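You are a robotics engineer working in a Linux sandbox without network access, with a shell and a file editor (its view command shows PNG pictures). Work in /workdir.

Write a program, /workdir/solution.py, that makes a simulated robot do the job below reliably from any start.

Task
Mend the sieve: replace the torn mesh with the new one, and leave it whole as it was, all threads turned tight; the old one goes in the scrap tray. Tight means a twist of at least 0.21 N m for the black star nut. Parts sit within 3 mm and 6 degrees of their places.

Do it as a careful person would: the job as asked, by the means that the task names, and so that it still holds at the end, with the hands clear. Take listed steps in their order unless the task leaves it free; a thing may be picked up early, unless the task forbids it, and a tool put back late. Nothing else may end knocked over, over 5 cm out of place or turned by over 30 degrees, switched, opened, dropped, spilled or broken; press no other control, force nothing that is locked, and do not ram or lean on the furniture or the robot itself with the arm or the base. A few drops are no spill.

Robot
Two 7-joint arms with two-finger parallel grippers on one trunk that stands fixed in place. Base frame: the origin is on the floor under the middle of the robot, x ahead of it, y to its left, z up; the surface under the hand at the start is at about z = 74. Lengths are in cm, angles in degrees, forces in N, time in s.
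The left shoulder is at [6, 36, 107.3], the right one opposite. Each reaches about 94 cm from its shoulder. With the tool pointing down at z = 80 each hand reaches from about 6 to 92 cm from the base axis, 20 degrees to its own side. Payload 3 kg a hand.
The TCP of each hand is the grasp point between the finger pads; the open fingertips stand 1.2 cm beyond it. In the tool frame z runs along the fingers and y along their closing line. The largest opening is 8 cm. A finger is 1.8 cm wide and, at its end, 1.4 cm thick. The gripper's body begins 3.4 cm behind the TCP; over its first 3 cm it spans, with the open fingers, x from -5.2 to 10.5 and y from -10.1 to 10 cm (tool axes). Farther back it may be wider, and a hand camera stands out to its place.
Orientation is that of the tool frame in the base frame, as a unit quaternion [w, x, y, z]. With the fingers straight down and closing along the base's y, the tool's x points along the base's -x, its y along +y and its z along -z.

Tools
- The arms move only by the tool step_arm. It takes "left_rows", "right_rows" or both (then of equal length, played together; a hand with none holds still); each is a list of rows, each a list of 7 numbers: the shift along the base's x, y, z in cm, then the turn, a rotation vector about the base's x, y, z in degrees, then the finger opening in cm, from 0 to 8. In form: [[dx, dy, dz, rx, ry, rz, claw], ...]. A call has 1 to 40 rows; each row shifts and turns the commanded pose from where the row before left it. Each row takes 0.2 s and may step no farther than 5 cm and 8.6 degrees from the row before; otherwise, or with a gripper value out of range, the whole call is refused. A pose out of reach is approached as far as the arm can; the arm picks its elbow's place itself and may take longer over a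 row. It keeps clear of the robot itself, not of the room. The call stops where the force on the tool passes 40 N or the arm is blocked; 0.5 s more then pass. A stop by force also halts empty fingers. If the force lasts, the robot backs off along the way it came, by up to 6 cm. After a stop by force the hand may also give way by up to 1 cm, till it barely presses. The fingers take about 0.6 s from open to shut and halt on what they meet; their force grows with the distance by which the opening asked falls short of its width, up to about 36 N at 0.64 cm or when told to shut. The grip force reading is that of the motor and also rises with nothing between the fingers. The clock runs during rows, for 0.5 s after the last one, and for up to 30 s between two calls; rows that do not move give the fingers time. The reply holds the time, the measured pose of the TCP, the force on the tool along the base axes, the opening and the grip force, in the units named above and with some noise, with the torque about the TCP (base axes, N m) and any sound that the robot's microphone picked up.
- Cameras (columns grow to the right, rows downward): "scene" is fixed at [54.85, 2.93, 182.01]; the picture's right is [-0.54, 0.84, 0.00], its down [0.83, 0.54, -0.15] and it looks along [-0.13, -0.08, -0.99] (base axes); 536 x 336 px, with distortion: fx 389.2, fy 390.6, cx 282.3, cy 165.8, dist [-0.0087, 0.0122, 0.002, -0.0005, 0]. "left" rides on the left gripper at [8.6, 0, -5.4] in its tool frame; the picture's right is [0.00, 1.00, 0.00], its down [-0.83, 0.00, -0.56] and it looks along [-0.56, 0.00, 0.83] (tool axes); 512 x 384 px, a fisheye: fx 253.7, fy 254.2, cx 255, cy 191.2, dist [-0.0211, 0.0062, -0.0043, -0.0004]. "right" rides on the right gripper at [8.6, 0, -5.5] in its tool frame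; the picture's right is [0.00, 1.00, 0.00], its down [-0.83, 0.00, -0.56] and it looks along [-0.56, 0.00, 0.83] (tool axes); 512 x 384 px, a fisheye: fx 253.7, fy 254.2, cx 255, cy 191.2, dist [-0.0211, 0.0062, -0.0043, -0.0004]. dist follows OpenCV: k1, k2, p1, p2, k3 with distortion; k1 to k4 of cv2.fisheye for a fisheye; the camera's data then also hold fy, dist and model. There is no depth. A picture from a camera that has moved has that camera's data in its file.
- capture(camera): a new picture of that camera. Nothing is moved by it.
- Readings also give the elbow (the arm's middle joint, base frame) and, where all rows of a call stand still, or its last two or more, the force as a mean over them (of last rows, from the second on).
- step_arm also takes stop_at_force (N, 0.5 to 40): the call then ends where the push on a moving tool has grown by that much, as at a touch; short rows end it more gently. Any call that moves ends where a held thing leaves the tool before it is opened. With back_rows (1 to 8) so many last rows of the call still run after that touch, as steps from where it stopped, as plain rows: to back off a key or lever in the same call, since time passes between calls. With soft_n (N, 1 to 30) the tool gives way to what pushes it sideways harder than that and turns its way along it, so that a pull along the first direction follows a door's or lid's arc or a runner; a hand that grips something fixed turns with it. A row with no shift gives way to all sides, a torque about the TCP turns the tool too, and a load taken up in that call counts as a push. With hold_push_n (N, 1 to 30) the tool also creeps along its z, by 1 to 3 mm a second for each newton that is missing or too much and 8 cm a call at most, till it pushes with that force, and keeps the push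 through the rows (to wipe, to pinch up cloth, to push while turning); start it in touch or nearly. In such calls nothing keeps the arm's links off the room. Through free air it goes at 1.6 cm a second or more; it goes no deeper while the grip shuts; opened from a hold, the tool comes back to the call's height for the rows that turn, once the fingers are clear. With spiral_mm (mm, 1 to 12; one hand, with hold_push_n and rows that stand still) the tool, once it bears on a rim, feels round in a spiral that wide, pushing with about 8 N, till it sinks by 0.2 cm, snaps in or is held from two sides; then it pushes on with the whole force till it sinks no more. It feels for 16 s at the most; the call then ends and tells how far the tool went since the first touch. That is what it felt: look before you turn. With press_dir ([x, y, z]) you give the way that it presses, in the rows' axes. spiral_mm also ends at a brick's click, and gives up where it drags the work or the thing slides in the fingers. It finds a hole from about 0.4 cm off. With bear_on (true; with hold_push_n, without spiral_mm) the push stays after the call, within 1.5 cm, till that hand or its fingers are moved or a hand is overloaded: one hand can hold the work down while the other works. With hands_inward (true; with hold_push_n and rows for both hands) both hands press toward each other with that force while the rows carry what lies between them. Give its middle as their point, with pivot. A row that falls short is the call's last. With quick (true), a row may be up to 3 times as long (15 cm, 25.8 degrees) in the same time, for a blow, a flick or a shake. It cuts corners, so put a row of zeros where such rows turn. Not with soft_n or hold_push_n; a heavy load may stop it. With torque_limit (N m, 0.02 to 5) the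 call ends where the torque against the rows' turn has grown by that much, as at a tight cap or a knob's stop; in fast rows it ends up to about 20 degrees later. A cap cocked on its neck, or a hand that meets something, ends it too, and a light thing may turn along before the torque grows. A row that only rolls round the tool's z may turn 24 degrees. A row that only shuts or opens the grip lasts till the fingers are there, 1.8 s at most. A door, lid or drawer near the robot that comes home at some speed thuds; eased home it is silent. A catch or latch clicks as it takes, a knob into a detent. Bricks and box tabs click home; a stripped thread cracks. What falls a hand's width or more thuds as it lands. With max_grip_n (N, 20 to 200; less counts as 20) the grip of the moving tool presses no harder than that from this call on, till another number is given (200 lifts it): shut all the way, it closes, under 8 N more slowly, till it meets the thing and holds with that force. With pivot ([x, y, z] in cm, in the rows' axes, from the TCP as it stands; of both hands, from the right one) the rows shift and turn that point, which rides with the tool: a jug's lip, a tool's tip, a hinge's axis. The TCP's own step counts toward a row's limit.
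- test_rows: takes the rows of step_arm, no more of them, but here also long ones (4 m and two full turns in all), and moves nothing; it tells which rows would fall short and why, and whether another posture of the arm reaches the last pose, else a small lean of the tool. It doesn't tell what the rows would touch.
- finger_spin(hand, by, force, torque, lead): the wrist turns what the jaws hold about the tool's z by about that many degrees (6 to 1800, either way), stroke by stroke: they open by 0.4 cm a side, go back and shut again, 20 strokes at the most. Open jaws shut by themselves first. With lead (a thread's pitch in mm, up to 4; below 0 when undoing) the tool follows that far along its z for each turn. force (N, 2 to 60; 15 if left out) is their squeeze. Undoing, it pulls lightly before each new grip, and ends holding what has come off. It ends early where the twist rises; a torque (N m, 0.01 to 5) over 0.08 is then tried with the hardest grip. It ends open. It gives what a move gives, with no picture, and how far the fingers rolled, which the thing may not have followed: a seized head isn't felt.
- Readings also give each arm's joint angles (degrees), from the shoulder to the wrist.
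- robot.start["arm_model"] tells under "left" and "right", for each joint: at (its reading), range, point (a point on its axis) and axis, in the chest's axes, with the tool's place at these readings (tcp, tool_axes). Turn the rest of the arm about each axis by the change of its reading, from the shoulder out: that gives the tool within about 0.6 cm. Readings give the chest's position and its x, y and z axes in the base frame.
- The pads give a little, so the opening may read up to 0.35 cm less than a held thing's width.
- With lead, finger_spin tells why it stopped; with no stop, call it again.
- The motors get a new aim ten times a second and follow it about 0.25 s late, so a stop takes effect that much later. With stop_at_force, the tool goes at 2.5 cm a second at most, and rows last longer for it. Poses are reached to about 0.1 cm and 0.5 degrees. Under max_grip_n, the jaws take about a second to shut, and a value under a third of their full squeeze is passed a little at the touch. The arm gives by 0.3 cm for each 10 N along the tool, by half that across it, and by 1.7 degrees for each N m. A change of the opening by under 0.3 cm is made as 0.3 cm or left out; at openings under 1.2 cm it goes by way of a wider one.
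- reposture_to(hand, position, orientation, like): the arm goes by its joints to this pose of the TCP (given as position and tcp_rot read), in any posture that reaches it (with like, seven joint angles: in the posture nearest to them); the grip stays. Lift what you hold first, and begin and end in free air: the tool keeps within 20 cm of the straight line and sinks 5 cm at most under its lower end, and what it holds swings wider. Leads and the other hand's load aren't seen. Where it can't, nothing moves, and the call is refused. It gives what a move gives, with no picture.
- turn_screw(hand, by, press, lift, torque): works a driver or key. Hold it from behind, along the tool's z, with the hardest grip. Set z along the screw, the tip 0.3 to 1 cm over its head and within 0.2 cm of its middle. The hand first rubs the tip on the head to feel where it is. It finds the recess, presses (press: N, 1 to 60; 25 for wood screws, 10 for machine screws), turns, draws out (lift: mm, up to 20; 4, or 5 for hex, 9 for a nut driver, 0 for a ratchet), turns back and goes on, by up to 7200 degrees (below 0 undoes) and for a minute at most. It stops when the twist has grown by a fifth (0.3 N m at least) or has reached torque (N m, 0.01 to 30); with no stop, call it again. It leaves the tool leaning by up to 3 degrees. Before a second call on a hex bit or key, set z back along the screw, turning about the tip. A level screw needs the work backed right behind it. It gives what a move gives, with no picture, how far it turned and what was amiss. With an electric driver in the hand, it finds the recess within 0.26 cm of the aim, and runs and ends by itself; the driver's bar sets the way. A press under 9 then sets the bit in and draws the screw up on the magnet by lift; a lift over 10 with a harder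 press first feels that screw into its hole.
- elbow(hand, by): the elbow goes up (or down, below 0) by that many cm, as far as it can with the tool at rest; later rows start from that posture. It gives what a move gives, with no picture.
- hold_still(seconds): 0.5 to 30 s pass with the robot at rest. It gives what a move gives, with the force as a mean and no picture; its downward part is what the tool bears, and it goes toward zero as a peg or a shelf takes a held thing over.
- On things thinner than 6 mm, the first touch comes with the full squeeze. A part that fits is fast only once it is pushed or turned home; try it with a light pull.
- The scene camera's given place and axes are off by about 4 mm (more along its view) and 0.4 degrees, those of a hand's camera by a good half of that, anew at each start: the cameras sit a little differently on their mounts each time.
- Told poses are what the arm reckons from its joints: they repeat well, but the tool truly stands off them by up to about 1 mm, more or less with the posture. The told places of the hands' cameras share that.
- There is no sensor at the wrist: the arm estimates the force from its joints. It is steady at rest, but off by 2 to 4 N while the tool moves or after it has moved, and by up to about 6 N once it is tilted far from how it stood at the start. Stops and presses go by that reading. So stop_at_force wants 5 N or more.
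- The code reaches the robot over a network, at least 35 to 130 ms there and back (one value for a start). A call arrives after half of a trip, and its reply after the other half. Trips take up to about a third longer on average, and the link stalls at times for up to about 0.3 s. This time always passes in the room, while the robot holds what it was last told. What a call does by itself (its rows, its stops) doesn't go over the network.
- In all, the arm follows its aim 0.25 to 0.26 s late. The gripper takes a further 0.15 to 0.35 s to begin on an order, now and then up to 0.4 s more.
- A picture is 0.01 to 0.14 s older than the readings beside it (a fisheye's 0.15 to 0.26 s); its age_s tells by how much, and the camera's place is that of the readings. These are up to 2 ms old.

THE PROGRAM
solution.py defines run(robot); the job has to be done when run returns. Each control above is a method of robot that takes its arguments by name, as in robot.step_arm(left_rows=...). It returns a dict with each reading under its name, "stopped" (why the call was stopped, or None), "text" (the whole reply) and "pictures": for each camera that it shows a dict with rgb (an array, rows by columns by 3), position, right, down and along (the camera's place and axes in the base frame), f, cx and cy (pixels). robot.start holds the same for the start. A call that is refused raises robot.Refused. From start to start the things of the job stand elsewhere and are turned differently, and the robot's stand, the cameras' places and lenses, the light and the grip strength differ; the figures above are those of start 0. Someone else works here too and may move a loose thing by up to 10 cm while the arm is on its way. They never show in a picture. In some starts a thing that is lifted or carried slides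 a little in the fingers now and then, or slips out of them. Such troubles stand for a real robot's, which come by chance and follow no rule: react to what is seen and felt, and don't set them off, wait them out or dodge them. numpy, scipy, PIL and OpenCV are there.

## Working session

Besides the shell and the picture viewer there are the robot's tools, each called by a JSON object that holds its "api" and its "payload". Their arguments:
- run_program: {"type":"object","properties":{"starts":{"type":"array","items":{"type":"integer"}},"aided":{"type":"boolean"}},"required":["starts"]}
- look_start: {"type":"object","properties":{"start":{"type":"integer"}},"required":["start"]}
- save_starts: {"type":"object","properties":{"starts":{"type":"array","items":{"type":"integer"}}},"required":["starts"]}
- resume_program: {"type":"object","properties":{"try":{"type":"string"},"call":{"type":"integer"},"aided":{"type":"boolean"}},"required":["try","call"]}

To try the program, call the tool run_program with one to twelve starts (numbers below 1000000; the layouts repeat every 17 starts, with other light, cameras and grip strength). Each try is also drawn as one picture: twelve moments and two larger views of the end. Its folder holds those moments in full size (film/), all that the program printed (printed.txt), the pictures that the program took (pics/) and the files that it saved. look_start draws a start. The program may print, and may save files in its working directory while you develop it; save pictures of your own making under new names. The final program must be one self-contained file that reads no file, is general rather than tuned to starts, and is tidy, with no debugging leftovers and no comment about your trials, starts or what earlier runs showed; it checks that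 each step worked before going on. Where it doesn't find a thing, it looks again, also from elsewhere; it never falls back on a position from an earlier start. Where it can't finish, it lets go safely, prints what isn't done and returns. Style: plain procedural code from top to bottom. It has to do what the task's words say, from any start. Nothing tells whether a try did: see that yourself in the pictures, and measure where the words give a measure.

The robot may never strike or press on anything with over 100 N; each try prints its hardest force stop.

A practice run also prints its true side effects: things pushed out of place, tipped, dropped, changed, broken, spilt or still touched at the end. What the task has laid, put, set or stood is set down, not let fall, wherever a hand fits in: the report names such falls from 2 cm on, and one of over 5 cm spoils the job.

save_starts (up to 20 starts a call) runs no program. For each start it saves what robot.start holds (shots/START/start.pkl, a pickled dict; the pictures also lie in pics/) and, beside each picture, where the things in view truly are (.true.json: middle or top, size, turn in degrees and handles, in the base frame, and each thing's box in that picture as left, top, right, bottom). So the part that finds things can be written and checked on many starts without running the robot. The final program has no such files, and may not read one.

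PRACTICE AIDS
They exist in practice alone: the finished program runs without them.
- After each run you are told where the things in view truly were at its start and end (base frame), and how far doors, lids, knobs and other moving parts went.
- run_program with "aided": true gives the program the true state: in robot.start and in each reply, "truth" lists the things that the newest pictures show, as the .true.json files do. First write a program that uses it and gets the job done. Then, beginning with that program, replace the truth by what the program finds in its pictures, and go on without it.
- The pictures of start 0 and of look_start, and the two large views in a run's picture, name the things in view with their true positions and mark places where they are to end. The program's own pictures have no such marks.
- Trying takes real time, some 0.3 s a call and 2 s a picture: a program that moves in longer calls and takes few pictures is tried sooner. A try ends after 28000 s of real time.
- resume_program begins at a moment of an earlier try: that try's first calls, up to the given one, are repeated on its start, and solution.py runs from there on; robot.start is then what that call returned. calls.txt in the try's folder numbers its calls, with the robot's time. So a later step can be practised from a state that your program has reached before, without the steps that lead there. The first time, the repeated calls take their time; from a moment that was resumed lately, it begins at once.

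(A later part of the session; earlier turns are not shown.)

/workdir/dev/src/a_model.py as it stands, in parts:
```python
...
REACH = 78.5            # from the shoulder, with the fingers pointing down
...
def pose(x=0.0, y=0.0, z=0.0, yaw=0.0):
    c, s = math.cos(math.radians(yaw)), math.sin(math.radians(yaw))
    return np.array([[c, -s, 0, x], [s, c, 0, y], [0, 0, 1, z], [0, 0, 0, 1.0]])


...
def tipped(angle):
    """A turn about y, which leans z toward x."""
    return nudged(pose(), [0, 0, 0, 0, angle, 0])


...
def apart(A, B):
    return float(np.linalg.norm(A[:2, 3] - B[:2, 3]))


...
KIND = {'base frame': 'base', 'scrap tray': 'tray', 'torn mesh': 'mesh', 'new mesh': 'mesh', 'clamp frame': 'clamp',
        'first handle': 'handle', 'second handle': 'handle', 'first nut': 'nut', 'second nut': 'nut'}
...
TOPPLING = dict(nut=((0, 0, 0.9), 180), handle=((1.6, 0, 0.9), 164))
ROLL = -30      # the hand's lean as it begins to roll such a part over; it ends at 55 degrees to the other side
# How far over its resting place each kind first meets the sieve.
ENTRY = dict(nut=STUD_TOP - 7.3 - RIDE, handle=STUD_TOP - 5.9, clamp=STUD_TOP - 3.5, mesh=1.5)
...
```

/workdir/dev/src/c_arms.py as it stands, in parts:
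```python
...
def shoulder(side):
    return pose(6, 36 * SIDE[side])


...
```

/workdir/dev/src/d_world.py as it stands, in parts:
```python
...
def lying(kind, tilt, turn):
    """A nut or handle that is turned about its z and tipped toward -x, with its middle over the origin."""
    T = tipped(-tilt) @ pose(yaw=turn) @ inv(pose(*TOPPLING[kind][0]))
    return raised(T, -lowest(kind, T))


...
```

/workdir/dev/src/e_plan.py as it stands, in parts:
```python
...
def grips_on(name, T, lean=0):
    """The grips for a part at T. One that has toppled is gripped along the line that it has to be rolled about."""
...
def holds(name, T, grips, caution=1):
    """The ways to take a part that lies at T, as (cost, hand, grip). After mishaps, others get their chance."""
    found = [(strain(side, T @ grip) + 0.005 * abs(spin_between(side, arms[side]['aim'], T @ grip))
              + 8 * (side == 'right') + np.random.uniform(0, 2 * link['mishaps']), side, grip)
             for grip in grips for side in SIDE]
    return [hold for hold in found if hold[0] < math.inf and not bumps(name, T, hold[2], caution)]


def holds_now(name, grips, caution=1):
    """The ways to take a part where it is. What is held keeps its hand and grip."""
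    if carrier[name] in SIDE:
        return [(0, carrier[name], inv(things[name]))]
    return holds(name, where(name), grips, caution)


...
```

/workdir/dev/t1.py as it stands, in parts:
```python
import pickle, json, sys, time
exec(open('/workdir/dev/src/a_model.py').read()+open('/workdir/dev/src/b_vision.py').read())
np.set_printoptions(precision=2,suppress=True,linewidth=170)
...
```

```bash
cd /workdir && cat dev/src/e_plan.py dev/src/z_debug.py
```

```text
# ---------------------------------------------------------------- choosing grips and places

GRID = lattice(range(25, 106), range(-42, 76), TABLE)
GRID_ROWS = 81
table = {}      # 'votes': over 0 where the grid shows bare table; 'kept': the place kept for the clamp frame


def survey(views):
    """Notes where these pictures show bare table. A near view counts more than a far one."""
    votes = np.zeros(len(GRID))
    for view in views:
        uv = project(view, GRID)
        light, red, yellow = sample(view['tint'], uv).T
        ray = GRID - view['T'][:3, 3]
        steep = (ray[:, 2] / np.linalg.norm(ray, axis=1)) ** 2
        bare = (light > 0.35) & (red > -0.15) & (red < 0.08) & (yellow < 0.085)
        seen = (steep > 0.15) & in_picture(view, uv, 8) & ~hidden(view, GRID, others())
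        votes += seen * steep * np.where(bare, 1, -1)
    table['votes'] = np.where(votes == 0, table.get('votes', 0), votes)


def seat_of(name):
    """Where a part belongs on the sieve; a nut is first put where it rides on its thread."""
    return where(BASE) @ pose(z=RIDE * (KIND[name] == 'nut')) @ SEATS[name]


def goals_of(name):
    """The poses in which a part may end."""
    if name == 'torn mesh':
        return [where(TRAY) @ pose(z=0.4, yaw=turn) for turn in (0, 180)]
    turns = dict(nut=range(0, 360, 30), mesh=(0, 180)).get(KIND[name], (0,))
    return [seat_of(name) @ pose(yaw=turn) for turn in turns]


def opening_for(name, grip):
    lengthwise = KIND[name] == 'handle' and abs(grip[0, 1]) > 0.7
    return GRIPS[KIND[name]][1] + 1.6 * lengthwise


def bumps(name, T, grip, caution=1):
    """Whether the hand, with this grip on a thing at T, meets the table or another thing."""
    if KIND[name] != 'nut' and np.linalg.norm(T[:3, 3] - seat_of(name)[:3, 3]) < 1.0 and tilt_of(grip) < 3:
        return False
    hand, body = T @ grip, gripper_shape(opening_for(name, grip), BODY)
    room = caution * np.array([[0.2, 0.2, 0]] * 6 + [[1, 1, 0.3]] * len(BODY))
    lo, hi = body['lo'] - room, body['hi'] + room
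    corners = np.vstack([lattice((a[0], b[0]), (a[1], b[1]), a[2]) for a, b in zip(body['lo'], body['hi'])])
    return carry(hand, corners)[:, 2].min() < TABLE - 0.3 * (tilt_of(hand) > 25) or any(
        within(carry(inv(hand) @ P, np.r_[part['rows'][:, :3], part['face']]), lo, hi).any()
        for part, P in others(name) if apart(P, hand) < 32 + 0.3 * tilt_of(hand))


def strain(side, T):
    """How awkward a pose is for an arm; infinite beyond its range.

    A hand that leans far needs a stretched arm, and it may not lean back, as that lowers the forearm.
    """
    joint = T @ pose(z=HAND)
    reach, angle, tilt, y = apart(shoulder(side), joint), abs(wrist(side, T)), tilt_of(T), joint[1, 3]
    cramped = tilt > 25 and (reach < 50 or reach < apart(shoulder(side), T) - 4)
    if not 28 < reach < REACH or not -40 < y < 72 or angle > 150 or tilt > 60 or cramped:
        return math.inf
    return 0.05 * max(0.0, reach - 66) ** 2 + 0.1 * max(0.0, angle - 110) + max(0.0, -30 - y, y - 62) + 0.5 * tilt


def leaning_grips(grips):
    """Grips with a leaning hand, for a part that lies too far out or too near the sieve."""
    return [nudged(grip @ pose(z=0.2), [0, 0, 0, *lean, 0]) for grip in grips for angle in (10, 16, 22)
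            for lean in ((0, angle), (0, -angle), (np.sign(inv(grip)[1, 3].round()) * angle, 0))]


def lie_of(name, T):
    """How a part at T rests: its tilt, and the turns about its z that lying() may take for it."""
    kind, tilt, turn = KIND[name], tilt_of(T), math.degrees(math.atan2(-T[2, 1], T[2, 0]))
    if kind not in TOPPLING or tilt < 45:
        return 0, []
    if tilt > 135:
        return TOPPLING[kind][1], range(0, 360, 45) if kind == 'nut' else [0]
    return 90, [turn if kind == 'nut' else 90 * round(turn / 90)]


def grips_on(name, T, lean=0):
    """The grips for a part at T. One that has toppled is gripped along the line that it has to be rolled about."""
    tilt, turns = lie_of(name, T)
    if not tilt:
        return GRIPS[KIND[name]][0]
    middle = pose(*TOPPLING[KIND[name]][0])
    return [middle @ pose(yaw=-turn) @ tipped(tilt + lean) @ pose(z=0.9, yaw=yaw)
            for turn in turns for yaw in ((0,) if lean else (0, 180))]


def holds(name, T, grips, caution=1):
    """The ways to take a part that lies at T, as (cost, hand, grip). After mishaps, others get their chance."""
    found = [(strain(side, T @ grip) + 0.005 * abs(spin_between(side, arms[side]['aim'], T @ grip))
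              + 8 * (side == 'right') + np.random.uniform(0, 2 * link['mishaps']), side, grip)
             for grip in grips for side in SIDE]
    return [hold for hold in found if hold[0] < math.inf and not bumps(name, T, hold[2], caution)]


def holds_now(name, grips, caution=1):
    """The ways to take a part where it is. What is held keeps its hand and grip."""
    if carrier[name] in SIDE:
        return [(0, carrier[name], inv(things[name]))]
    return holds(name, where(name), grips, caution)


def plan(name, T, ways, goals):
    """The hand, grip and goal that best bring a part from T to one of the goals, or None."""
    options = [(cost + strain(side, goal @ grip) + 0.01 * abs(spin_between(side, T @ grip, goal @ grip)),
                side, grip, goal) for cost, side, grip in ways for goal in goals]
    return next((option[1:] for option in sorted(options, key=lambda option: option[0])
                 if option[0] < math.inf and not bumps(name, option[3], option[2])), None)


def elbow_room(name):
    """For each point of the grid, how far the bare table reaches round it, with this thing left out."""
    free = cv2.medianBlur((table['votes'] > 0).reshape(GRID_ROWS, -1).astype(np.uint8), 3).ravel() > 0
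    kept = [(SHAPES['clamp'], table['kept'])] if name != 'clamp frame' and 'kept' in table else []
    for part, T in others(name) + kept:
        free &= ~within(carry(inv(T), GRID)[:, :2], part['lo'].min(0)[:2] - 0.5, part['hi'].max(0)[:2] + 0.5)
    return cv2.distanceTransform(np.pad(free.reshape(GRID_ROWS, -1), 1).astype(np.uint8), cv2.DIST_L2, 5)[1:-1, 1:-1]


def room_round(name, T, room):
    part = SHAPES[KIND[name]]
    i, j = np.rint(carry(T, np.r_[part['rows'][:, :3], part['face']]) - GRID[0]).astype(int).T[:2]
    return room[np.clip(i, 0, room.shape[0] - 1), np.clip(j, 0, room.shape[1] - 1)].min()


def places(name, side, lie):
    """Yields places on the bare table, the handiest first, each as the poses in which a part can lie there."""
    room, now = elbow_room(name), where(name)
    half = min(SHAPES[KIND[name]]['hi'].max(0)[:2])
    reach = np.linalg.norm(GRID[:, :2] - shoulder(side)[:2, 3], axis=1)
    from_sieve = np.linalg.norm(np.maximum(abs(carry(inv(where(BASE)), GRID))[:, :2] - (15, 8), 0), axis=1)
    cost = 0.15 * np.linalg.norm(GRID[:, :2] - now[:2, 3], axis=1) + np.maximum(0, abs(reach - 57) - 11)
    cost += 1.5 * np.maximum(0, 13 - from_sieve)        # the gripper's body needs room beside the sieve
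    cost += 0.7 * np.maximum(0, abs(GRID[:, 1] - 15) - 42)      # and furniture stands at the table's ends
    ranked = sorted((cost[i] + more, margin, i) for margin, more in ((5, 0), (3.5, 3), (2.5, 9), (1.5, 25))
                    for i in np.flatnonzero((reach < REACH + half) & (room.ravel() > margin + half))[::2])
    for _, margin, i in ranked:
        goals = [pose(*GRID[i], yaw_of(now) + turn) @ lie for turn in range(0, 360, 15 if half > 5 else 45)]
        yield [goal for goal in goals if room_round(name, goal, room) > margin]


def usable(name, T):
    """Whether a part at T can be taken on from there: to where it ends, or into a roll if it has toppled."""
    if lie_of(name, T)[0]:
        return holds(name, T, grips_on(name, T, ROLL))
    return plan(name, T, holds(name, T, grips_on(name, T)), goals_of(name))


def free_place(name):
    """The hand, grip and goal for setting a part aside. One that has toppled is rolled a quarter turn if it can be."""
    kind, T = KIND[name], where(name)
    tilt, turns = lie_of(name, T)
    grips = grips_on(name, T)
    leaning = leaning_grips(grips)
    ways = holds_now(name, grips) or holds_now(name, leaning) or holds_now(name, grips + leaning, -1)
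    if not ways:
        raise GiveUp(f'the {name} lies where it cannot be gripped')
    rolls = [(holds_now(name, [grip]), lying(kind, max(tilt - 85, 90 * (tilt > 90)), turn))
             for turn, grip in zip(turns, grips_on(name, T, ROLL))]
    options = [(*roll, picky) for picky in (True, False) for roll in rolls]
    for ways, lie, picky in options + [(ways, lying(kind, tilt, turns[0]) if tilt else pose(), True)]:
        for side in dict.fromkeys(way[1] for way in sorted(ways, key=lambda way: way[0])):
            for goals in islice((goals for goals in places(name, side, lie) if plan(name, T, ways, goals)), 100):
                choice = plan(name, T, ways, [goal for goal in goals if not picky or usable(name, goal)])
                if choice:
                    return choice
    raise GiveUp(f'there is no room for the {name}')




# ================================================================ development aids
import pickle as _pk, os as _os, traceback as _tb
_log = open('log.txt', 'w'); _n = dict(calls=0, pics=0); _truth = {}
np.set_printoptions(precision=2, suppress=True, linewidth=200)
def _say(*a): print(f"[{_n['calls']}|{link['reply']['t']:.0f}s]", *a, file=_log, flush=True)
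def _p(T): return f"({T[0,3]:.2f} {T[1,3]:.2f} {T[2,3]:.2f} y{yaw_of(T):.1f} t{tilt_of(T):.1f})"
_TN = {'base frame': 'sieve base frame', 'clamp frame': 'sieve clamp frame', 'first nut': 'black star nut', 'second nut': 'black star nut', 'first handle': 'green sieve handle', 'second handle': 'green sieve handle'}
def _true(name, T):
    c = T @ pose(1.6) if KIND[name] == 'handle' else T
    xs = [x for x in _truth.get('now', []) if x['name'] == _TN.get(name, name) and 'centre' in x]
    if not xs: return ''
    x = min(xs, key=lambda x: np.hypot(x['centre'][0] - c[0, 3], x['centre'][1] - c[1, 3]))
    m = carry(c, [0, 0, x['size'][2] / 2]); per = SHAPES[KIND[name]]['period']
    return f"err {m - x['centre']} y{wrap((yaw_of(T) - x['yaw']) * 360 / per) * per / 360:.1f} truetilt {x['tilt']}"
class _Robot:
    def __init__(s, r): s._r = r; s.start = r.start; s.Refused = r.Refused
    def __getattr__(s, k):
        def call(**kw):
            r = getattr(s._r, k)(**kw); _n['calls'] += 1
            if k == 'capture':
                t = r.get('truth'); _truth['now'] = (t['things'] if isinstance(t, dict) else t) or []
            else:
                h = kw.get('hand') or ('left' if 'left_rows' in kw else 'right'); o = {a: b for a, b in kw.items() if 'rows' not in a and k == 'step_arm'}
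                print(f"[{_n['calls']}|{r['t']:.0f}s]   {k[:4]} {h[0]} n{len(kw.get(h + '_rows', []))} {r[h + '_position']} aim {_p(arms[h]['aim'])} F{r[h + '_force']} w{r[h + '_gripper_width']} j3 {r[h + '_joint angles'][2]}", o or '', (r['stopped'] or '')[:110], *[l for l in r['text'].split('\n') if 'sound' in l or 'heard' in l or 'went since' in l], file=_log, flush=True)
            return r
        return call
_look = look
def look(camera):
    v = _look(camera)
    _pk.dump(dict(camera=camera, T=v['T'], arms=arms, things=things, carrier=carrier, lost=lost, width=reading(camera, 'gripper_width') if camera in SIDE else 0, truth=_truth.get('now')), open(f"s{_n['calls']:04d}.pkl", 'wb'))
    return v
_locate = locate; _scores = []
def locate(*a, **k):
    r = _locate(*a, **k); _scores.append(round(float(r[1]), 2)); return r
_see = see
def see(view, name, *sp):
    _scores.clear(); ok = _see(view, name, *sp); _say('  see', name, _scores, _p(where(name)), _true(name, where(name)), '' if ok else 'FAILED'); return ok
_see_load = see_load
def see_load(view, name):
    _scores.clear()
    try: return _see_load(view, name)
    finally: _say('  load', name, _scores, _p(things[name]), _true(name, where(name)))
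_search = search
def search(view, name, *a):
    keep = _scores[:]; _scores.clear(); T, s = _search(view, name, *a); _say('  search', view['side'], name, _scores, round(s, 2), T is not None and _p(T)); _scores[:] = keep; return T, s
_toppled = search_toppled
def search_toppled(view, name, *a):
    keep = _scores[:]; _scores.clear(); T, s = _toppled(view, name, *a); _say('  toppled', view['side'], name, sorted(_scores)[::-1][:6], round(s, 2), T is not None and _p(T)); _scores[:] = keep; return T, s
_attempt = attempt
def attempt(step, *a):
    if True:
        _say('STEP', step.__name__, *a)
        _pk.dump((arms, things, carrier, lost, table, turned, tight, _n), open(f"state{_n['calls']:04d}.pkl", 'wb'))
    return _attempt(step, *a)
_print = print
def print(*a, **k):
    if 'file' not in k: _say('!!', *a); _print(f"[{_n['calls']}]", *a)
    else: _print(*a, **k)
_run = run
def run(robot):
    try: _run(_Robot(robot))
    except Exception: _print(_tb.format_exc(), file=_log, flush=True); raise
    _say('END', {k: round(v) for k, v in turned.items()}, gap(arms['left']['told mount'], arms['left']['mount']))
```

```bash
cd /workdir && cat dev/src/f_job.py
```

```text
# ---------------------------------------------------------------- handling parts

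def attempt(step, *arguments):
    """Runs a step, and after a mishap gets clear, finds what is missing and runs it again."""
    for link['mishaps'] in range(10):
        try:
            for name in sorted(lost):
                find(name)
                note_if_seated(name)
            return step(*arguments)
        except (Mishap, link['robot'].Refused) as mishap:
            print('Trying again:', mishap)
            get_clear()
    raise GiveUp('a step failed again and again')


def get_clear():
    for side, arm in arms.items():
        try:
            arm['aim'] = arm['at']
            if not load_of(side) and arm['opening'] == 0:
                play(side, finger_rows(side, min(8.0, reading(side, 'gripper_width') + 0.8)))
            rise(side)
        except (Mishap, link['robot'].Refused) as mishap:
            print('While getting clear:', mishap)


def seated(name):
    """Whether a part sits where it belongs on the sieve. A nut may ride high, and a handle lean, till it is tight."""
    T, seat, period = where(name), seat_of(name), SHAPES[KIND[name]]['period']
    high, askew = T[2, 3] - seat[2, 3], wrap((yaw_of(T) - yaw_of(seat)) * 360 / period) * period / 360
    if apart(T, seat) > 0.6:
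        return False
    if KIND[name] == 'nut':
        return -RIDE - 0.3 < high < 0.35 and tilt_of(T) < 7
    if name in HANDLES and name not in map(UNDER.get, tight):
        return -0.3 < high < 0.6 and abs(askew) < 5 and tilt_of(T) < 12
    return abs(high) < 0.3 and abs(askew) < 5 and tilt_of(T) < 3


def note_if_seated(name):
    if name in SEATS and seated(name):
        hand_over(name, BASE)
        if name == 'clamp frame':
            things[name] = SEATS[name]


def see_closely(side, name, shift):
    """Corrects the pose of a thing under the hand, and that of the sieve if the thing is on it."""
    view = look(side)
    if carrier[name] == BASE:
        must_see(view, BASE, shift)
        must_see(view, name, 0.12, 0.12, 2.5 if name in HANDLES else 0.7)
    else:
        must_see(view, name, shift, shift * 0.7, shift * 3)


def pick_up(name, side, grip):
    least, most = GRIPS[KIND[name]][2]
    ready(side)
    travel(side, raised(where(name) @ grip, 7), opening_for(name, grip))
    see_closely(side, name, 0.6)
    move(side, raised(grip_pose(side, name, grip), 2.4))
    see_closely(side, name, 0.15)
    if lower(side, trimmed(side, grip_pose(side, name, grip))) > 0.3:
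        raise Mishap(f'the fingers met something over the {name}')
    play(side, finger_rows(side, 0.0))
    if not least < reading(side, 'gripper_width') < most:
        raise Mishap(f'the fingers did not get hold of the {name}')
    leaning = name in HANDLES and carrier[name] == BASE
    hand_over(name, side)
    axis = things[name][:3, 2]
    things[name] = nudged(pose(), [0, 0, 0, *np.degrees(axis[1] * np.cross(Y, axis))]) @ things[name]   # pads square it
    if leaning:
        move(side, trimmed(side, raised(seat_of(name), 0.5) @ inv(things[name])))
    rise(side)


def hand_for(side, name, T, grip):
    """The hand's pose with this grip on a part at T. A nut is round, so it is taken as the hand is turned."""
    if KIND[name] == 'nut':
        T = T @ pose(yaw=yaw_of(inv(T) @ arms[side]['aim'] @ inv(grip)))
    return T @ grip


def grip_pose(side, name, grip):
    """The hand's pose on a part: upright, unless it really leans."""
    T = hand_for(side, name, where(name), grip)
    return T if tilt_of(T) > 3 else pose(*T[:3, 3], yaw_of(T))


def let_go(side, name):
    hand_over(name, None)
    play(side, finger_rows(side, max(1.8, reading(side, 'gripper_width') + 0.7)))
    move(side, raised(arms[side]['aim'], 7), 2.5)


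def get_hold(name):
    """Makes sure that a part is held by a hand that can bring it to where it ends. Returns the hand and the goal."""
    choice = plan(name, where(name), holds_now(name, GRIPS[KIND[name]][0]), goals_of(name))
    if not choice:
        park(name)
        raise Mishap(f'the {name} needed another grip')
    side, grip, goal = choice
    if carrier[name] != side:
        pick_up(name, side, grip)
    return side, goal


def set_down(side, name, goal):
    """Sets a held thing down at goal, over which the hand stands, and sees where it has come to rest."""
    see_load(look(side), name)
    T = hand_for(side, name, goal, inv(things[name]))
    move(side, raised(T, 1.0), 2.5)
    if lower(side, raised(T, -0.15)) > 0.7 + 0.01 * tilt_of(T):
        table['votes'][np.linalg.norm(GRID[:, :2] - goal[:2, 3], axis=1) < 4] = -1
        raise Mishap(f'something lies under the {name}')
    let_go(side, name)
    must_see(look(side), name, 0.3, 0.12, 1.0 + 0.07 * tilt_of(T))


def park(name):
    side, grip, goal = free_place(name)
    if carrier[name] != side:
        pick_up(name, side, grip)
    travel(side, raised(goal, 5) @ grip)
    set_down(side, name, goal)


def take_off(name):
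    """Takes a part off the sieve and sets it on the table. One that fell on the way may stay where it lies clear."""
    if carrier[name] is not None or in_the_way(name):
        park(name)


def in_the_way(name):
    points = carry(inv(where(BASE)) @ where(name), SHAPES[KIND[name]]['rows'][:, :3])
    return within(points[:, :2], (-16, -11), (16, 11)).any() or tilt_of(where(name)) > 5


def in_tray(name):
    T = inv(where(TRAY)) @ where(name)
    return carrier[name] is None and T[2, 3] < 1.0 and tilt_of(T) < 4 and abs(T[0, 3]) < 5 and abs(T[1, 3]) < 4


def scrap(name):
    if not in_tray(name):
        side, goal = get_hold(name)
        goal = inv(where(TRAY)) @ goal
        travel(side, raised(where(TRAY) @ goal, 9) @ inv(things[name]))
        must_see(look(side), TRAY, 1.0, 0.2, 0.2)
        move(side, raised(where(TRAY) @ goal, 4.2) @ inv(things[name]), 2.5)
        set_down(side, name, where(TRAY) @ goal)
    if not in_tray(name):
        raise Mishap(f'the {name} does not lie in the tray')


def put_on(name):
    """Puts a part in its place on the sieve and sees that it sits there."""
    turned[name] = 0
    if carrier[name] == BASE:
        return
    side, goal = get_hold(name)
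    insert(side, name, inv(where(BASE)) @ goal)
    let_go(side, name)
    if name in HANDLES:
        things[name] = things[name] @ LEANING
    view = look(side)
    must_see(view, name, 0.2, 0.3, 4 if name in HANDLES else 2)
    must_see(view, BASE, 0.2)
    note_if_seated(name)
    if carrier[name] != BASE:
        raise Mishap(f'the {name} does not sit right')


def look_past_frame(side, home, name):
    """A held frame hides all on its side of the hand, so the base frame is looked at from over its middle."""
    travel(side, pose(*where(BASE)[:2, 3], SAFE + 1, yaw_of(home)) @ pose(-3, math.copysign(2, things[name][1, 3])))
    view = look(side)
    see_load(view, name)
    must_see(view, BASE, 0.4)


def insert(side, name, seat):
    """Lines a held part up with its seat by the camera, leads it in and lowers it home."""
    kind, arm = KIND[name], arms[side]
    frame, corners = kind in ('clamp', 'mesh'), SHAPES[kind]['rows'][:, :3]

    def hand_pose(height):
        return hand_for(side, name, where(BASE) @ pose(z=height) @ seat, inv(things[name]))

    def straight_to(height):
        return raised(arm['aim'], hand_pose(height)[2, 3] - arm['aim'][2, 3])

    for tries in range(4):
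        if frame:
            look_past_frame(side, hand_pose(0), name)
        if frame or not tries:
            travel(side, hand_pose(ENTRY[kind] + 1.8))
        for height, shift in ((0.7, 0.4), (0.25, 0.1)):
            view = look(side)
            score = see_load(view, name)
            if not frame:
                must_see(view, BASE, shift)
            move(side, trimmed(side, hand_pose(ENTRY[kind] + height)))
        before, unloaded = things[name], reading(side, 'force')[2]
        inside = trimmed(side, hand_pose(ENTRY[kind] - 0.8))
        if frame and tries:
            move(side, raised(inside, 0.8))
            wiggle(side, 0.5, 0.12 + 0.05 * tries)
        blocked = lower(side, inside) > 0.35 or reading(side, 'force')[2] > unloaded + 6.5
        if blocked and not frame:
            play(side, finger_rows(side, 0.0) * 3, hold_push_n=8, spiral_mm=4)
            arm['aim'] = arm['at']
            blocked = arm['at'][2, 3] - inside[2, 3] > 0.35
        if not blocked and see_load(look(side), name) > score - 0.17:
            if (carry(things[name], corners) - carry(before, corners))[:, 2].max() < 0.35:
                break
        move(side, straight_to(ENTRY[kind] + 1.8), 1.5)
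    else:
        raise Mishap(f'the {name} does not go on')
    home = straight_to(-0.12)
    if lower(side, home) > 0.35:
        wiggle(side, 0.3, 0.15)
        if lower(side, home) > 0.6:
            raise Mishap(f'the {name} does not go home')


# ---------------------------------------------------------------- the nuts

def nut_hand(name):
    return 'left' if apart(shoulder('left'), where(name)) < REACH - 1.5 else 'right'


def open_angles(side, name, sense):
    """The wrist angles at which the open fingers clear the handle's bar, the longest stroke in this sense first."""
    angles = [-sense * angle for angle in range(140, -100, -5)]
    along = yaw_of(where(BASE))
    return [a for a in angles if abs(wrap(2 * (yaw_of(with_wrist(side, where(name), a)) - along))) < 84]


def grip_nut(side, name, angle):
    """Grips a nut on its stud with this wrist angle, after a fresh look from just over it."""
    arm = arms[side]

    def on_nut():
        return raised(with_wrist(side, where(name), angle), 1.55)

    over = apart(arm['aim'], where(name)) < 1
    if over:
        rows = finger_rows(side, 3.5)
        rows += rows_to(side, pose(*arm['aim'][:2, 3], on_nut()[2, 3] + 1.8, yaw_of(arm['aim'])))
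        rows += roll_rows(side, 0) * 2 + finger_rows(side, GRIPS['nut'][1])
        play(side, rows + roll_rows(side, angle - wrist(side, arm['aim'])))
    if not over or crooked(side):
        travel(side, raised(on_nut(), 7), GRIPS['nut'][1])
        see_closely(side, name, 0.6)
        move(side, raised(on_nut(), 1.8))
    see_closely(side, name, 0.25)
    if lower(side, pose(*(arm['aim'] - arm['at'])[:3, 3]) @ on_nut()) > 0.3:
        raise Mishap(f'the fingers met something beside the {name}')
    play(side, finger_rows(side, 0.0))
    least, most = GRIPS['nut'][2]
    if not least < reading(side, 'gripper_width') < most:
        raise Mishap(f'the fingers did not get hold of the {name}')


def turn_nut(side, name, angle, place, press=0.0):
    """Turns the gripped nut, counter-clockwise for an angle over 0, and follows it along its thread.

    Each stroke also draws the nut a little toward place, or the loose sieve would creep away.
    """
    back, start = np.clip(0.6 * (place - where(name))[:2, 3], -0.2, 0.2), wrist(side, arms[side]['at'])
    try:
        play(side, roll_rows(side, angle, (*back, angle / 360 * PITCH - press)))
    finally:
        angle = wrist(side, arms[side]['at']) - start
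        turned[name] += abs(angle)
        height = np.clip(things[name][2, 3] - SEATS[name][2, 3] + angle / 360 * PITCH, 0, RIDE)
        things[name] = pose(*things[name][:2, 3], SEATS[name][2, 3] + height, yaw_of(things[name]) + angle)


def unscrew(name):
    """Undoes a nut till it lifts without the sieve, and keeps hold of it."""
    if carrier[name] != BASE:
        return
    side = nut_hand(name)
    ready(side)
    tight.discard(name)
    things[UNDER[name]], place = SEATS[UNDER[name]] @ LEANING, where(name)
    for enough in (THREAD + 300, THREAD + 700, THREAD + 1500):
        while turned[name] < enough - 30:
            start = open_angles(side, name, 1)[0]
            grip_nut(side, name, start)
            turn_nut(side, name, min(enough - turned[name], 140 - start), place)
        grip_nut(side, name, min(open_angles(side, name, 1), key=abs))
        hand_over(name, side)
        before = where(BASE)
        move(side, raised(arms[side]['aim'], 0.9), 0.3)
        must_see(look(side), BASE, 0.2, 0.25, 1.5)
        if (where(BASE) @ SEATS[name])[2, 3] - (before @ SEATS[name])[2, 3] < 0.3:
            return rise(side)
        things[BASE] = before
        move(side, raised(arms[side]['aim'], -0.9), 0.3)
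        hand_over(name, BASE)
    raise GiveUp(f'the {name} does not come off')


def run_down(side, name):
    """Screws a nut down in long strokes till it is a little short of its seat."""
    place = where(name)
    for _ in range(25):
        start = open_angles(side, name, -1)[0]
        grip_nut(side, name, start)
        seen_height = things[name][2, 3] - SEATS[name][2, 3]
        left = max(THREAD - 150 - turned[name], (seen_height - 0.3) / PITCH * 360)
        if left < 10:
            return
        turn_nut(side, name, -min(left, 140 + start), place, 0.12 * (seen_height > RIDE - 0.2))
    raise GiveUp(f'the {name} does not take the thread')


def grip_flats(side, name):
    """Grips a nut where it is narrowest, as the fingers cannot slip there."""
    widths = {}
    for angle in open_angles(side, name, -1)[:12:3]:
        grip_nut(side, name, angle)
        widths[angle] = reading(side, 'gripper_width')
        if widths[angle] < 2.8:
            return
    if widths[angle] > min(widths.values()):
        grip_nut(side, name, min(widths, key=widths.get))


def tighten(name):
    """Turns a nut till the whole sieve begins to turn with it.

    The wrist's own reading of a twist is too coarse, so the sieve's friction on the table serves as the gauge.
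    With the sieve pressed down by 10 N, it takes about 0.5 N m to turn it.
    """
    side = nut_hand(name)
    ready(side)
    try:
        run_down(side, name)
    finally:
        if BASE in lost:        # the nut may have come to its seat early and swung the sieve round
            turned[name] = THREAD
    things[UNDER[name]] = SEATS[UNDER[name]]
    for _ in range(7):
        grip_flats(side, name)
        unloaded = reading(side, 'force')[2]
        move(side, raised(arms[side]['aim'], -0.3))
        must_see(look(side), BASE, 0.2)
        while wrist(side, arms[side]['aim']) > -140:
            push, before = reading(side, 'force')[2] - unloaded, yaw_of(where(BASE))
            turn_nut(side, name, -6, where(name), float(np.clip(0.015 * (10 - push), -0.1, 0.1)))
            must_see(look(side), BASE, 0.5)
            if push > 6 and wrap(before - yaw_of(where(BASE))) > 2.5:
                move(side, raised(arms[side]['aim'], 0.3))
                play(side, finger_rows(side, 3.4))
                rise(side)
                tight.add(name)
                return
    raise GiveUp(f'the {name} does not get tight')


# ---------------------------------------------------------------- the job

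def begin(robot):
    link.update(robot=robot, mishaps=0)
    for store in (arms, things, carrier, lost, table, turned, tight):
        store.clear()
    arms.update(left={}, right={})
    turned.update(dict.fromkeys(NUTS, 0))
    tight.update(NUTS)
    take_reply(robot.start)
    for side, arm in arms.items():
        view = make_view(robot.start['pictures'][side])
        mount = inv(arm['at']) @ view['T']
        arm.update({'told mount': mount}, mount=mount, cast=view['grey'], aim=arm['at'], opening=8.0, ready=False)
    for name in KIND:
        on_sieve = name in SEATS and name != 'new mesh'
        things[name], carrier[name] = (SEATS[name], BASE) if on_sieve else (pose(60, 10, TABLE), None)
    lost.update((BASE, TRAY, 'new mesh'))
    views = [view_of(camera, robot.start['pictures'][camera]) for camera in ('left', 'right', 'scene')]
    for name in (BASE, TRAY, 'new mesh'):
        for view in views:
            T, score = search(view, name, pose(60, 15), 42)
            if score > GOOD + 0.1:
                things[name] = T
                lost.discard(name)
                break
    survey(views[:2])


def look_round():
    survey(calibrate('left'))
    table['kept'] = free_place('clamp frame')[2]


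def inspect():
    """Looks the finished sieve over from both ends. Returns what is amiss."""
    for name in NUTS:
        side = nut_hand(name)
        travel(side, viewpoint(side, where(name), open_angles(side, name, -1)[0] * 0.5, SAFE + 2), 8.0)
        view = look(side)
        must_see(view, BASE, 0.6)
        for part in ('clamp frame', UNDER[name], name):
            must_see(view, part, 0.15, 0.15, 1.0)
    high = [name for name in NUTS if (inv(where(BASE) @ SEATS[name]) @ where(name))[2, 3] > 0.25]
    return [f'The {name} does not sit right.' for name in SEATS
            if name != 'torn mesh' and (name in high or not seated(name))]


def leave(side):
    """Sets down what the hand may still hold, and takes the hand away."""
    for last_resort in (False, True):
        try:
            name = load_of(side)
            if name and last_resort:
                lower(side, raised(arms[side]['aim'], TABLE - where(name)[2, 3]))
                let_go(side, name)
            elif name:
                park(name)
            get_clear()
            return rest(side)
        except (Mishap, GiveUp, link['robot'].Refused) as mishap:
            print('While leaving:', mishap)


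def run(robot):
    steps = [('look round', look_round)]
    for name in NUTS:
        steps += [(f'undo the {name}', unscrew, name), (f'put the {name} aside', take_off, name)]
    steps += [(f'take the {name} off', take_off, name) for name in (*HANDLES, 'clamp frame')]
    steps += [('put the torn mesh in the scrap tray', scrap, 'torn mesh')]
    steps += [(f'put the {name} on', put_on, name) for name in ('new mesh', 'clamp frame', *HANDLES)]
    for name in NUTS:
        steps += [(f'put the {name} on', put_on, name), (f'tighten the {name}', tighten, name)]
    begin(robot)
    try:
        while steps:
            attempt(*steps[0][1:])
            steps.pop(0)
        print(' '.join(attempt(inspect)) or 'The sieve is mended.')
    except GiveUp as reason:
        print(f'Stopped, as {reason}. Not done:', '; '.join(step[0] for step in steps))
    for side in SIDE:
        leave(side)
```

```bash
cd /workdir && cat dev/ed.py && cp -r dev/src dev/src_032 && python - <<'E'
exec(open('dev/ed.py').read())
import re
p='dev/src/a_model.py'; s=open(p).read()
old="ROLL = -30      # the hand's lean as it begins to roll such a part over; it ends at 55 degrees to the other side\n"
new="# For each tilt at which they rest: the hand's lean as it begins to roll one over, and the tilt it sets it down at.\nROLLS = {90: (-35, 0), 164: (-30, 90), 180: (-30, 95)}\n"
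assert old in s; open(p,'w').write(s.replace(old,new))
p='dev/src/e_plan.py'; s=open(p).read()
def rep(a,b):
    global s
    assert s.count(a)==1,a; s=s.replace(a,b)
rep("def grips_on(name, T, lean=0):","def grips_on(name, T, roll=False):")
rep("""    middle = pose(*TOPPLING[KIND[name]][0])
    return [middle @ pose(yaw=-turn) @ tipped(tilt + lean) @ pose(z=0.9, yaw=yaw)
            for turn in turns for yaw in ((0,) if lean else (0, 180))]""","""    middle = pose(*TOPPLING[KIND[name]][0])
    return [middle @ pose(yaw=-turn) @ tipped(tilt + roll * ROLLS[tilt][0]) @ pose(z=0.9, yaw=yaw)
            for turn in turns for yaw in ((0,) if roll else (0, 180))]""")
rep("return holds(name, T, grips_on(name, T, ROLL))","return holds(name, T, grips_on(name, T, True))")
rep("""    rolls = [(holds_now(name, [grip]), lying(kind, max(tilt - 85, 90 * (tilt > 90)), turn))
             for turn, grip in zip(turns, grips_on(name, T, ROLL))]""","""    rolls = [(holds_now(name, [grip]), lying(kind, ROLLS[tilt][1], turn))
             for turn, grip in zip(turns, grips_on(name, T, True))]""")
rep("cramped = tilt > 25 and (reach < 50 or reach < apart(shoulder(side), T) - 4)","cramped = tilt > 25 and not max(50, apart(shoulder(side), T) - 4) < reach < REACH - 4")
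open(p,'w').write(s)
E
grep -n "ROLL" dev/src/*.py dev/t15.py; ./mk.sh
```

```text
def sub(f,a,b):
    s=open('/workdir/dev/src/'+f).read(); assert s.count(a)==1,(f,a,s.count(a)); open('/workdir/dev/src/'+f,'w').write(s.replace(a,b))
def swap(f,start,end,new):
    s=open('/workdir/dev/src/'+f).read(); a=s.index(start); b=s.index(end,a+1) if end else len(s); open('/workdir/dev/src/'+f,'w').write(s[:a]+new+s[b:])
dev/src/a_model.py:259:ROLLS = {90: (-35, 0), 164: (-30, 90), 180: (-30, 95)}
dev/src/e_plan.py:88:    return [middle @ pose(yaw=-turn) @ tipped(tilt + roll * ROLLS[tilt][0]) @ pose(z=0.9, yaw=yaw)
dev/src/e_plan.py:162:    rolls = [(holds_now(name, [grip]), lying(kind, ROLLS[tilt][1], turn))
1626 solution.py
```

{"api": "run_program", "payload": {"starts": [1003,1004,1005,1006,1007,1008,1009,1010,1011], "aided": false}}

```text
start 1003: the program ran to its end; ended at 925 s after 677 calls; force stops 0; side effects: none; picture: runs/033_start1003/film.png
truly, at the start (base frame, cm): sieve base frame middle [64.5, 6.7, 78.6], turned -91.0 degrees; new mesh middle [51.5, 35.4, 76.4], turned -163.0 degrees; sieve clamp frame middle [64.5, 6.7, 78.9], turned -91.0 degrees; green sieve handle middle [64.8, 18.4, 81.3], turned 89.0 degrees; green sieve handle middle [64.3, -5.0, 81.3], turned -91.0 degrees; black star nut middle [64.8, 16.8, 82.1], turned -91.0 degrees; black star nut middle [64.3, -3.4, 82.1], turned -91.0 degrees; torn mesh middle [64.5, 6.7, 77.5], turned -91.0 degrees; scrap tray top [48.0, -24.1, 74.4], turned -89.0 degrees; scrap tray middle [48.0, -24.1, 75.7], turned -89.0 degrees; mesh board middle [54.9, 46.5, 75.1], turned -74.0 degrees
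truly, at the end (base frame, cm): sieve base frame middle [64.2, 6.8, 78.6], turned -108.0 degrees; new mesh middle [64.2, 6.8, 77.5], turned 72.0 degrees; sieve clamp frame middle [64.2, 6.8, 78.9], turned -108.0 degrees; green sieve handle middle [67.9, 18.0, 81.3], turned 71.0 degrees; green sieve handle middle [60.6, -4.3, 81.3], turned -109.0 degrees; black star nut middle [67.3, 16.5, 82.1], turned -170.0 degrees; black star nut middle [61.1, -2.8, 82.1], turned 108.0 degrees; torn mesh middle [47.7, -21.4, 75.9], turned -89.0 degrees; scrap tray top [48.0, -24.1, 74.4], turned -89.0 degrees
[674] The sieve is mended.

start 1004: the program ran to its end; ended at 907 s after 628 calls; force stops 0; side effects: none; picture: runs/033_start1004/film.png
truly, at the start (base frame, cm): sieve base frame middle [58.6, 12.6, 78.6], turned -112.0 degrees; new mesh middle [64.6, 47.1, 76.4], turned -148.0 degrees; sieve clamp frame middle [58.6, 12.6, 78.9], turned -112.0 degrees; green sieve handle middle [62.9, 23.5, 81.3], turned 68.0 degrees; green sieve handle middle [54.2, 1.7, 81.3], turned -112.0 degrees; black star nut middle [62.3, 22.0, 82.1], turned -112.0 degrees; black star nut middle [54.8, 3.2, 82.1], turned -112.0 degrees; torn mesh middle [58.6, 12.6, 77.5], turned -112.0 degrees; scrap tray top [54.0, -16.6, 74.4], turned -100.0 degrees; scrap tray middle [54.0, -16.6, 75.7], turned -100.0 degrees; mesh board middle [57.7, 46.4, 75.1], turned -103.0 degrees
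truly, at the end (base frame, cm): sieve base frame middle [58.0, 12.6, 78.6], turned -121.0 degrees; new mesh middle [58.1, 12.5, 77.5], turned -121.0 degrees; sieve clamp frame middle [58.0, 12.5, 78.9], turned -121.0 degrees; green sieve handle middle [64.0, 22.6, 81.3], turned 58.0 degrees; green sieve handle middle [52.0, 2.5, 81.3], turned -122.0 degrees; black star nut middle [63.1, 21.3, 82.1], turned 111.0 degrees; black star nut middle [52.9, 3.9, 82.1], turned 146.0 degrees; torn mesh middle [53.8, -16.8, 75.9], turned -100.0 degrees; scrap tray top [54.0, -16.6, 74.4], turned -100.0 degrees
[625] The sieve is mended.

start 1005: the program ran to its end; ended at 369 s after 212 calls; force stops 0; side effects: none; picture: runs/033_start1005/film.png
truly, at the start (base frame, cm): sieve base frame middle [62.9, 16.9, 78.6], turned -93.0 degrees; new mesh middle [63.8, 43.0, 76.4], turned -10.0 degrees; sieve clamp frame middle [62.9, 16.9, 78.9], turned -93.0 degrees; green sieve handle middle [63.6, 28.5, 81.3], turned 87.0 degrees; green sieve handle middle [62.3, 5.2, 81.3], turned -93.0 degrees; black star nut middle [63.5, 26.9, 82.1], turned -93.0 degrees; black star nut middle [62.3, 6.8, 82.1], turned -93.0 degrees; torn mesh middle [62.9, 16.9, 77.5], turned -93.0 degrees; scrap tray top [63.1, -18.0, 74.4], turned -121.0 degrees; scrap tray middle [63.1, -18.0, 75.7], turned -121.0 degrees
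truly, at the end (base frame, cm): sieve base frame middle [63.0, 16.9, 78.6], turned -92.0 degrees; new mesh middle [63.8, 43.0, 76.4], turned -10.0 degrees; sieve clamp frame middle [63.0, 16.9, 78.9], turned -92.0 degrees; green sieve handle middle [47.7, 9.9, 75.4], turned -2.0 degrees; green sieve handle middle [62.6, -1.5, 76.1], turned 165.0 degrees; black star nut middle [47.8, -8.9, 74.8], turned -154.0 degrees; black star nut middle [46.0, -15.0, 74.8], turned -151.0 degrees; torn mesh middle [63.0, 16.9, 77.5], turned -92.0 degrees; scrap tray top [63.1, -18.0, 74.4], turned -121.0 degrees
[201] Trying again: the second handle slipped out of the fingers
[209] Stopped, as the second handle lies where it cannot be gripped. Not done: take the second handle off; take the clamp frame off; put the torn mesh in the scrap tray; put the new mesh on; put the clamp frame on; put the first handle on; put the second handle on; put the first nut on; tighten the first nut; put the second nut on; tighten the second nut

start 1006: the program ran to its end; ended at 1040 s after 721 calls; force stops 0; side effects: none; picture: runs/033_start1006/film.png
truly, at the start (base frame, cm): sieve base frame middle [62.5, 15.4, 78.6], turned -63.0 degrees; new mesh middle [59.7, 51.1, 76.4], turned -148.0 degrees; sieve clamp frame middle [62.5, 15.4, 78.9], turned -63.0 degrees; green sieve handle middle [57.1, 25.8, 81.3], turned 117.0 degrees; green sieve handle middle [67.9, 5.0, 81.3], turned -63.0 degrees; black star nut middle [57.8, 24.4, 82.1], turned -63.0 degrees; black star nut middle [67.1, 6.5, 82.1], turned -63.0 degrees; torn mesh middle [62.5, 15.4, 77.5], turned -63.0 degrees; scrap tray top [59.7, -17.8, 74.4], turned -70.0 degrees; scrap tray middle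 [59.7, -17.8, 75.7], turned -70.0 degrees; mesh board middle [63.9, 52.9, 75.1], turned -82.0 degrees
truly, at the end (base frame, cm): sieve base frame middle [62.0, 15.4, 78.6], turned -76.0 degrees; new mesh middle [61.9, 15.4, 77.5], turned 104.0 degrees; sieve clamp frame middle [62.0, 15.4, 78.9], turned -76.0 degrees; green sieve handle middle [59.1, 26.8, 81.3], turned 103.0 degrees; green sieve handle middle [65.0, 4.1, 81.3], turned -76.0 degrees; black star nut middle [59.5, 25.2, 82.1], turned -170.0 degrees; black star nut middle [64.5, 5.6, 82.1], turned -33.0 degrees; torn mesh middle [59.5, -17.5, 75.9], turned -70.0 degrees; scrap tray top [59.7, -17.8, 74.4], turned -70.0 degrees
[718] The sieve is mended.

start 1007: the program ran to its end; ended at 959 s after 661 calls; force stops 0; side effects: none; picture: runs/033_start1007/film.png
truly, at the start (base frame, cm): sieve base frame middle [54.4, 5.7, 78.6], turned -90.0 degrees; new mesh middle [50.0, 33.4, 76.4], turned -132.0 degrees; sieve clamp frame middle [54.4, 5.7, 78.9], turned -90.0 degrees; green sieve handle middle [54.4, 17.4, 81.3], turned 90.0 degrees; green sieve handle middle [54.3, -6.0, 81.3], turned -90.0 degrees; black star nut middle [54.4, 15.8, 82.1], turned -90.0 degrees; black star nut middle [54.3, -4.4, 82.1], turned -90.0 degrees; torn mesh middle [54.4, 5.7, 77.5], turned -90.0 degrees; scrap tray top [48.0, -21.5, 74.4], turned -85.0 degrees; scrap tray middle [48.0, -21.5, 75.7], turned -85.0 degrees; mesh board middle [55.2, 40.3, 75.1], turned -86.0 degrees
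truly, at the end (base frame, cm): sieve base frame middle [54.3, 5.7, 78.6], turned -97.0 degrees; new mesh middle [54.3, 5.7, 77.5], turned -97.0 degrees; sieve clamp frame middle [54.3, 5.7, 78.9], turned -97.0 degrees; green sieve handle middle [55.8, 17.4, 81.3], turned 81.0 degrees; green sieve handle middle [52.8, -5.9, 81.3], turned -98.0 degrees; black star nut middle [55.5, 15.8, 82.1], turned -148.0 degrees; black star nut middle [53.1, -4.3, 82.1], turned -148.0 degrees; torn mesh middle [47.9, -21.7, 75.9], turned -85.0 degrees; scrap tray top [48.0, -21.5, 74.4], turned -85.0 degrees
[658] The sieve is mended.

start 1008: the program ran to its end; ended at 967 s after 702 calls; force stops 0; side effects: none; picture: runs/033_start1008/film.png
truly, at the start (base frame, cm): sieve base frame middle [55.5, 15.3, 78.6], turned -68.0 degrees; new mesh middle [53.3, 44.3, 76.4], turned -89.0 degrees; sieve clamp frame middle [55.5, 15.3, 78.9], turned -68.0 degrees; green sieve handle middle [51.2, 26.2, 81.3], turned 112.0 degrees; green sieve handle middle [59.8, 4.5, 81.3], turned -68.0 degrees; black star nut middle [51.8, 24.7, 82.1], turned -68.0 degrees; black star nut middle [59.2, 6.0, 82.1], turned -68.0 degrees; torn mesh middle [55.5, 15.3, 77.5], turned -68.0 degrees; scrap tray top [62.5, -16.1, 74.4], turned -114.0 degrees; scrap tray middle [62.5, -16.1, 75.7], turned -114.0 degrees; mesh board middle [61.3, 46.6, 75.1], turned -94.0 degrees
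truly, at the end (base frame, cm): sieve base frame middle [55.9, 15.6, 78.6], turned -77.0 degrees; new mesh middle [55.9, 15.6, 77.5], turned -77.0 degrees; sieve clamp frame middle [55.9, 15.7, 78.9], turned -77.0 degrees; green sieve handle middle [53.4, 27.1, 81.3], turned 101.0 degrees; green sieve handle middle [58.6, 4.2, 81.3], turned -77.0 degrees; black star nut middle [53.6, 25.5, 82.1], turned -177.0 degrees; black star nut middle [58.2, 5.8, 82.1], turned -176.0 degrees; torn mesh middle [62.3, -16.2, 75.9], turned -114.0 degrees; scrap tray top [62.5, -16.1, 74.4], turned -114.0 degrees
[321] Trying again: the second handle slipped out of the fingers
[699] The sieve is mended.

start 1009: the program ran to its end; ended at 922 s after 679 calls; force stops 1, the hardest at 40 N; side effects: none; picture: runs/033_start1009/film.png
truly, at the start (base frame, cm): sieve base frame middle [56.4, 16.5, 78.6], turned -61.0 degrees; new mesh middle [54.3, 53.4, 76.4], turned -97.0 degrees; sieve clamp frame middle [56.4, 16.5, 78.9], turned -61.0 degrees; green sieve handle middle [50.9, 26.7, 81.3], turned 119.0 degrees; green sieve handle middle [62.0, 6.2, 81.3], turned -61.0 degrees; black star nut middle [51.6, 25.3, 82.1], turned -61.0 degrees; black star nut middle [61.3, 7.6, 82.1], turned -61.0 degrees; torn mesh middle [56.4, 16.5, 77.5], turned -61.0 degrees; scrap tray top [51.8, -12.0, 74.4], turned -89.0 degrees; scrap tray middle [51.8, -12.0, 75.7], turned -89.0 degrees; mesh board middle [55.4, 51.9, 75.1], turned -93.0 degrees
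truly, at the end (base frame, cm): sieve base frame middle [56.3, 16.8, 78.6], turned -68.0 degrees; new mesh middle [56.2, 16.7, 77.5], turned -68.0 degrees; sieve clamp frame middle [56.3, 16.7, 78.9], turned -68.0 degrees; green sieve handle middle [51.9, 27.7, 81.3], turned 110.0 degrees; green sieve handle middle [60.6, 5.9, 81.3], turned -70.0 degrees; black star nut middle [52.5, 26.2, 82.1], turned 177.0 degrees; black star nut middle [60.1, 7.4, 82.1], turned 150.0 degrees; torn mesh middle [51.7, -12.6, 75.9], turned -89.0 degrees; scrap tray top [51.8, -12.0, 74.4], turned -89.0 degrees
[401] Trying again: stopped in row 12 (left hand): the force on the tool passed its limit at 40 N (the readings are from after the stop); the commanded pose is now the measured one
[676] The sieve is mended.

start 1010: the program ran to its end; ended at 482 s after 302 calls; force stops 0; side effects: none; picture: runs/033_start1010/film.png
truly, at the start (base frame, cm): sieve base frame middle [59.8, 17.8, 78.6], turned -44.0 degrees; new mesh middle [63.7, 51.8, 76.4], turned 94.0 degrees; sieve clamp frame middle [59.8, 17.8, 78.9], turned -44.0 degrees; green sieve handle middle [51.3, 25.9, 81.3], turned 136.0 degrees; green sieve handle middle [68.3, 9.8, 81.3], turned -44.0 degrees; black star nut middle [52.5, 24.8, 82.1], turned -44.0 degrees; black star nut middle [67.1, 10.9, 82.1], turned -44.0 degrees; torn mesh middle [59.8, 17.8, 77.5], turned -44.0 degrees; scrap tray top [63.5, -16.0, 74.4], turned -103.0 degrees; scrap tray middle [63.5, -16.0, 75.7], turned -103.0 degrees; mesh board middle [59.2, 48.4, 75.1], turned -89.0 degrees
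truly, at the end (base frame, cm): sieve base frame middle [59.6, 17.9, 78.6], turned -43.0 degrees; new mesh middle [59.6, 18.0, 77.5], turned 137.0 degrees; sieve clamp frame middle [59.5, 17.9, 78.9], turned -43.0 degrees; green sieve handle middle [48.9, -17.7, 75.4], turned -88.0 degrees; green sieve handle middle [45.1, -30.1, 75.4], turned -43.0 degrees; black star nut middle [46.0, 1.0, 74.8], turned -106.0 degrees; black star nut middle [48.0, -8.0, 74.8], turned -117.0 degrees; torn mesh middle [63.3, -16.0, 75.9], turned -103.0 degrees; scrap tray top [63.5, -16.0, 74.4], turned -103.0 degrees
[288] Trying again: the first handle is not where it was
[299] Stopped, as the first handle lies where it cannot be gripped. Not done: put the first handle on; put the second handle on; put the first nut on; tighten the first nut; put the second nut on; tighten the second nut

start 1011: the program ran to its end; ended at 904 s after 677 calls; force stops 0; side effects: none; picture: runs/033_start1011/film.png
truly, at the start (base frame, cm): sieve base frame middle [66.5, 13.2, 78.6], turned -110.0 degrees; new mesh middle [65.7, 48.9, 76.4], turned 173.0 degrees; sieve clamp frame middle [66.5, 13.2, 78.9], turned -110.0 degrees; green sieve handle middle [70.5, 24.2, 81.3], turned 70.0 degrees; green sieve handle middle [62.5, 2.2, 81.3], turned -110.0 degrees; black star nut middle [70.0, 22.7, 82.1], turned -110.0 degrees; black star nut middle [63.0, 3.7, 82.1], turned -110.0 degrees; torn mesh middle [66.5, 13.2, 77.5], turned -110.0 degrees; scrap tray top [65.0, -17.8, 74.4], turned -90.0 degrees; scrap tray middle [65.0, -17.8, 75.7], turned -90.0 degrees; mesh board middle [60.5, 46.6, 75.1], turned -93.0 degrees
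truly, at the end (base frame, cm): sieve base frame middle [66.1, 12.9, 78.6], turned -126.0 degrees; new mesh middle [66.1, 12.9, 77.5], turned 54.0 degrees; sieve clamp frame middle [66.1, 12.9, 78.9], turned -126.0 degrees; green sieve handle middle [73.0, 22.4, 81.3], turned 53.0 degrees; green sieve handle middle [59.2, 3.5, 81.3], turned -126.0 degrees; black star nut middle [72.0, 21.1, 82.1], turned 127.0 degrees; black star nut middle [60.2, 4.7, 82.1], turned 136.0 degrees; torn mesh middle [64.8, -17.7, 75.9], turned -90.0 degrees; scrap tray top [65.0, -17.8, 74.4], turned -90.0 degrees
[674] The sieve is mended.
```

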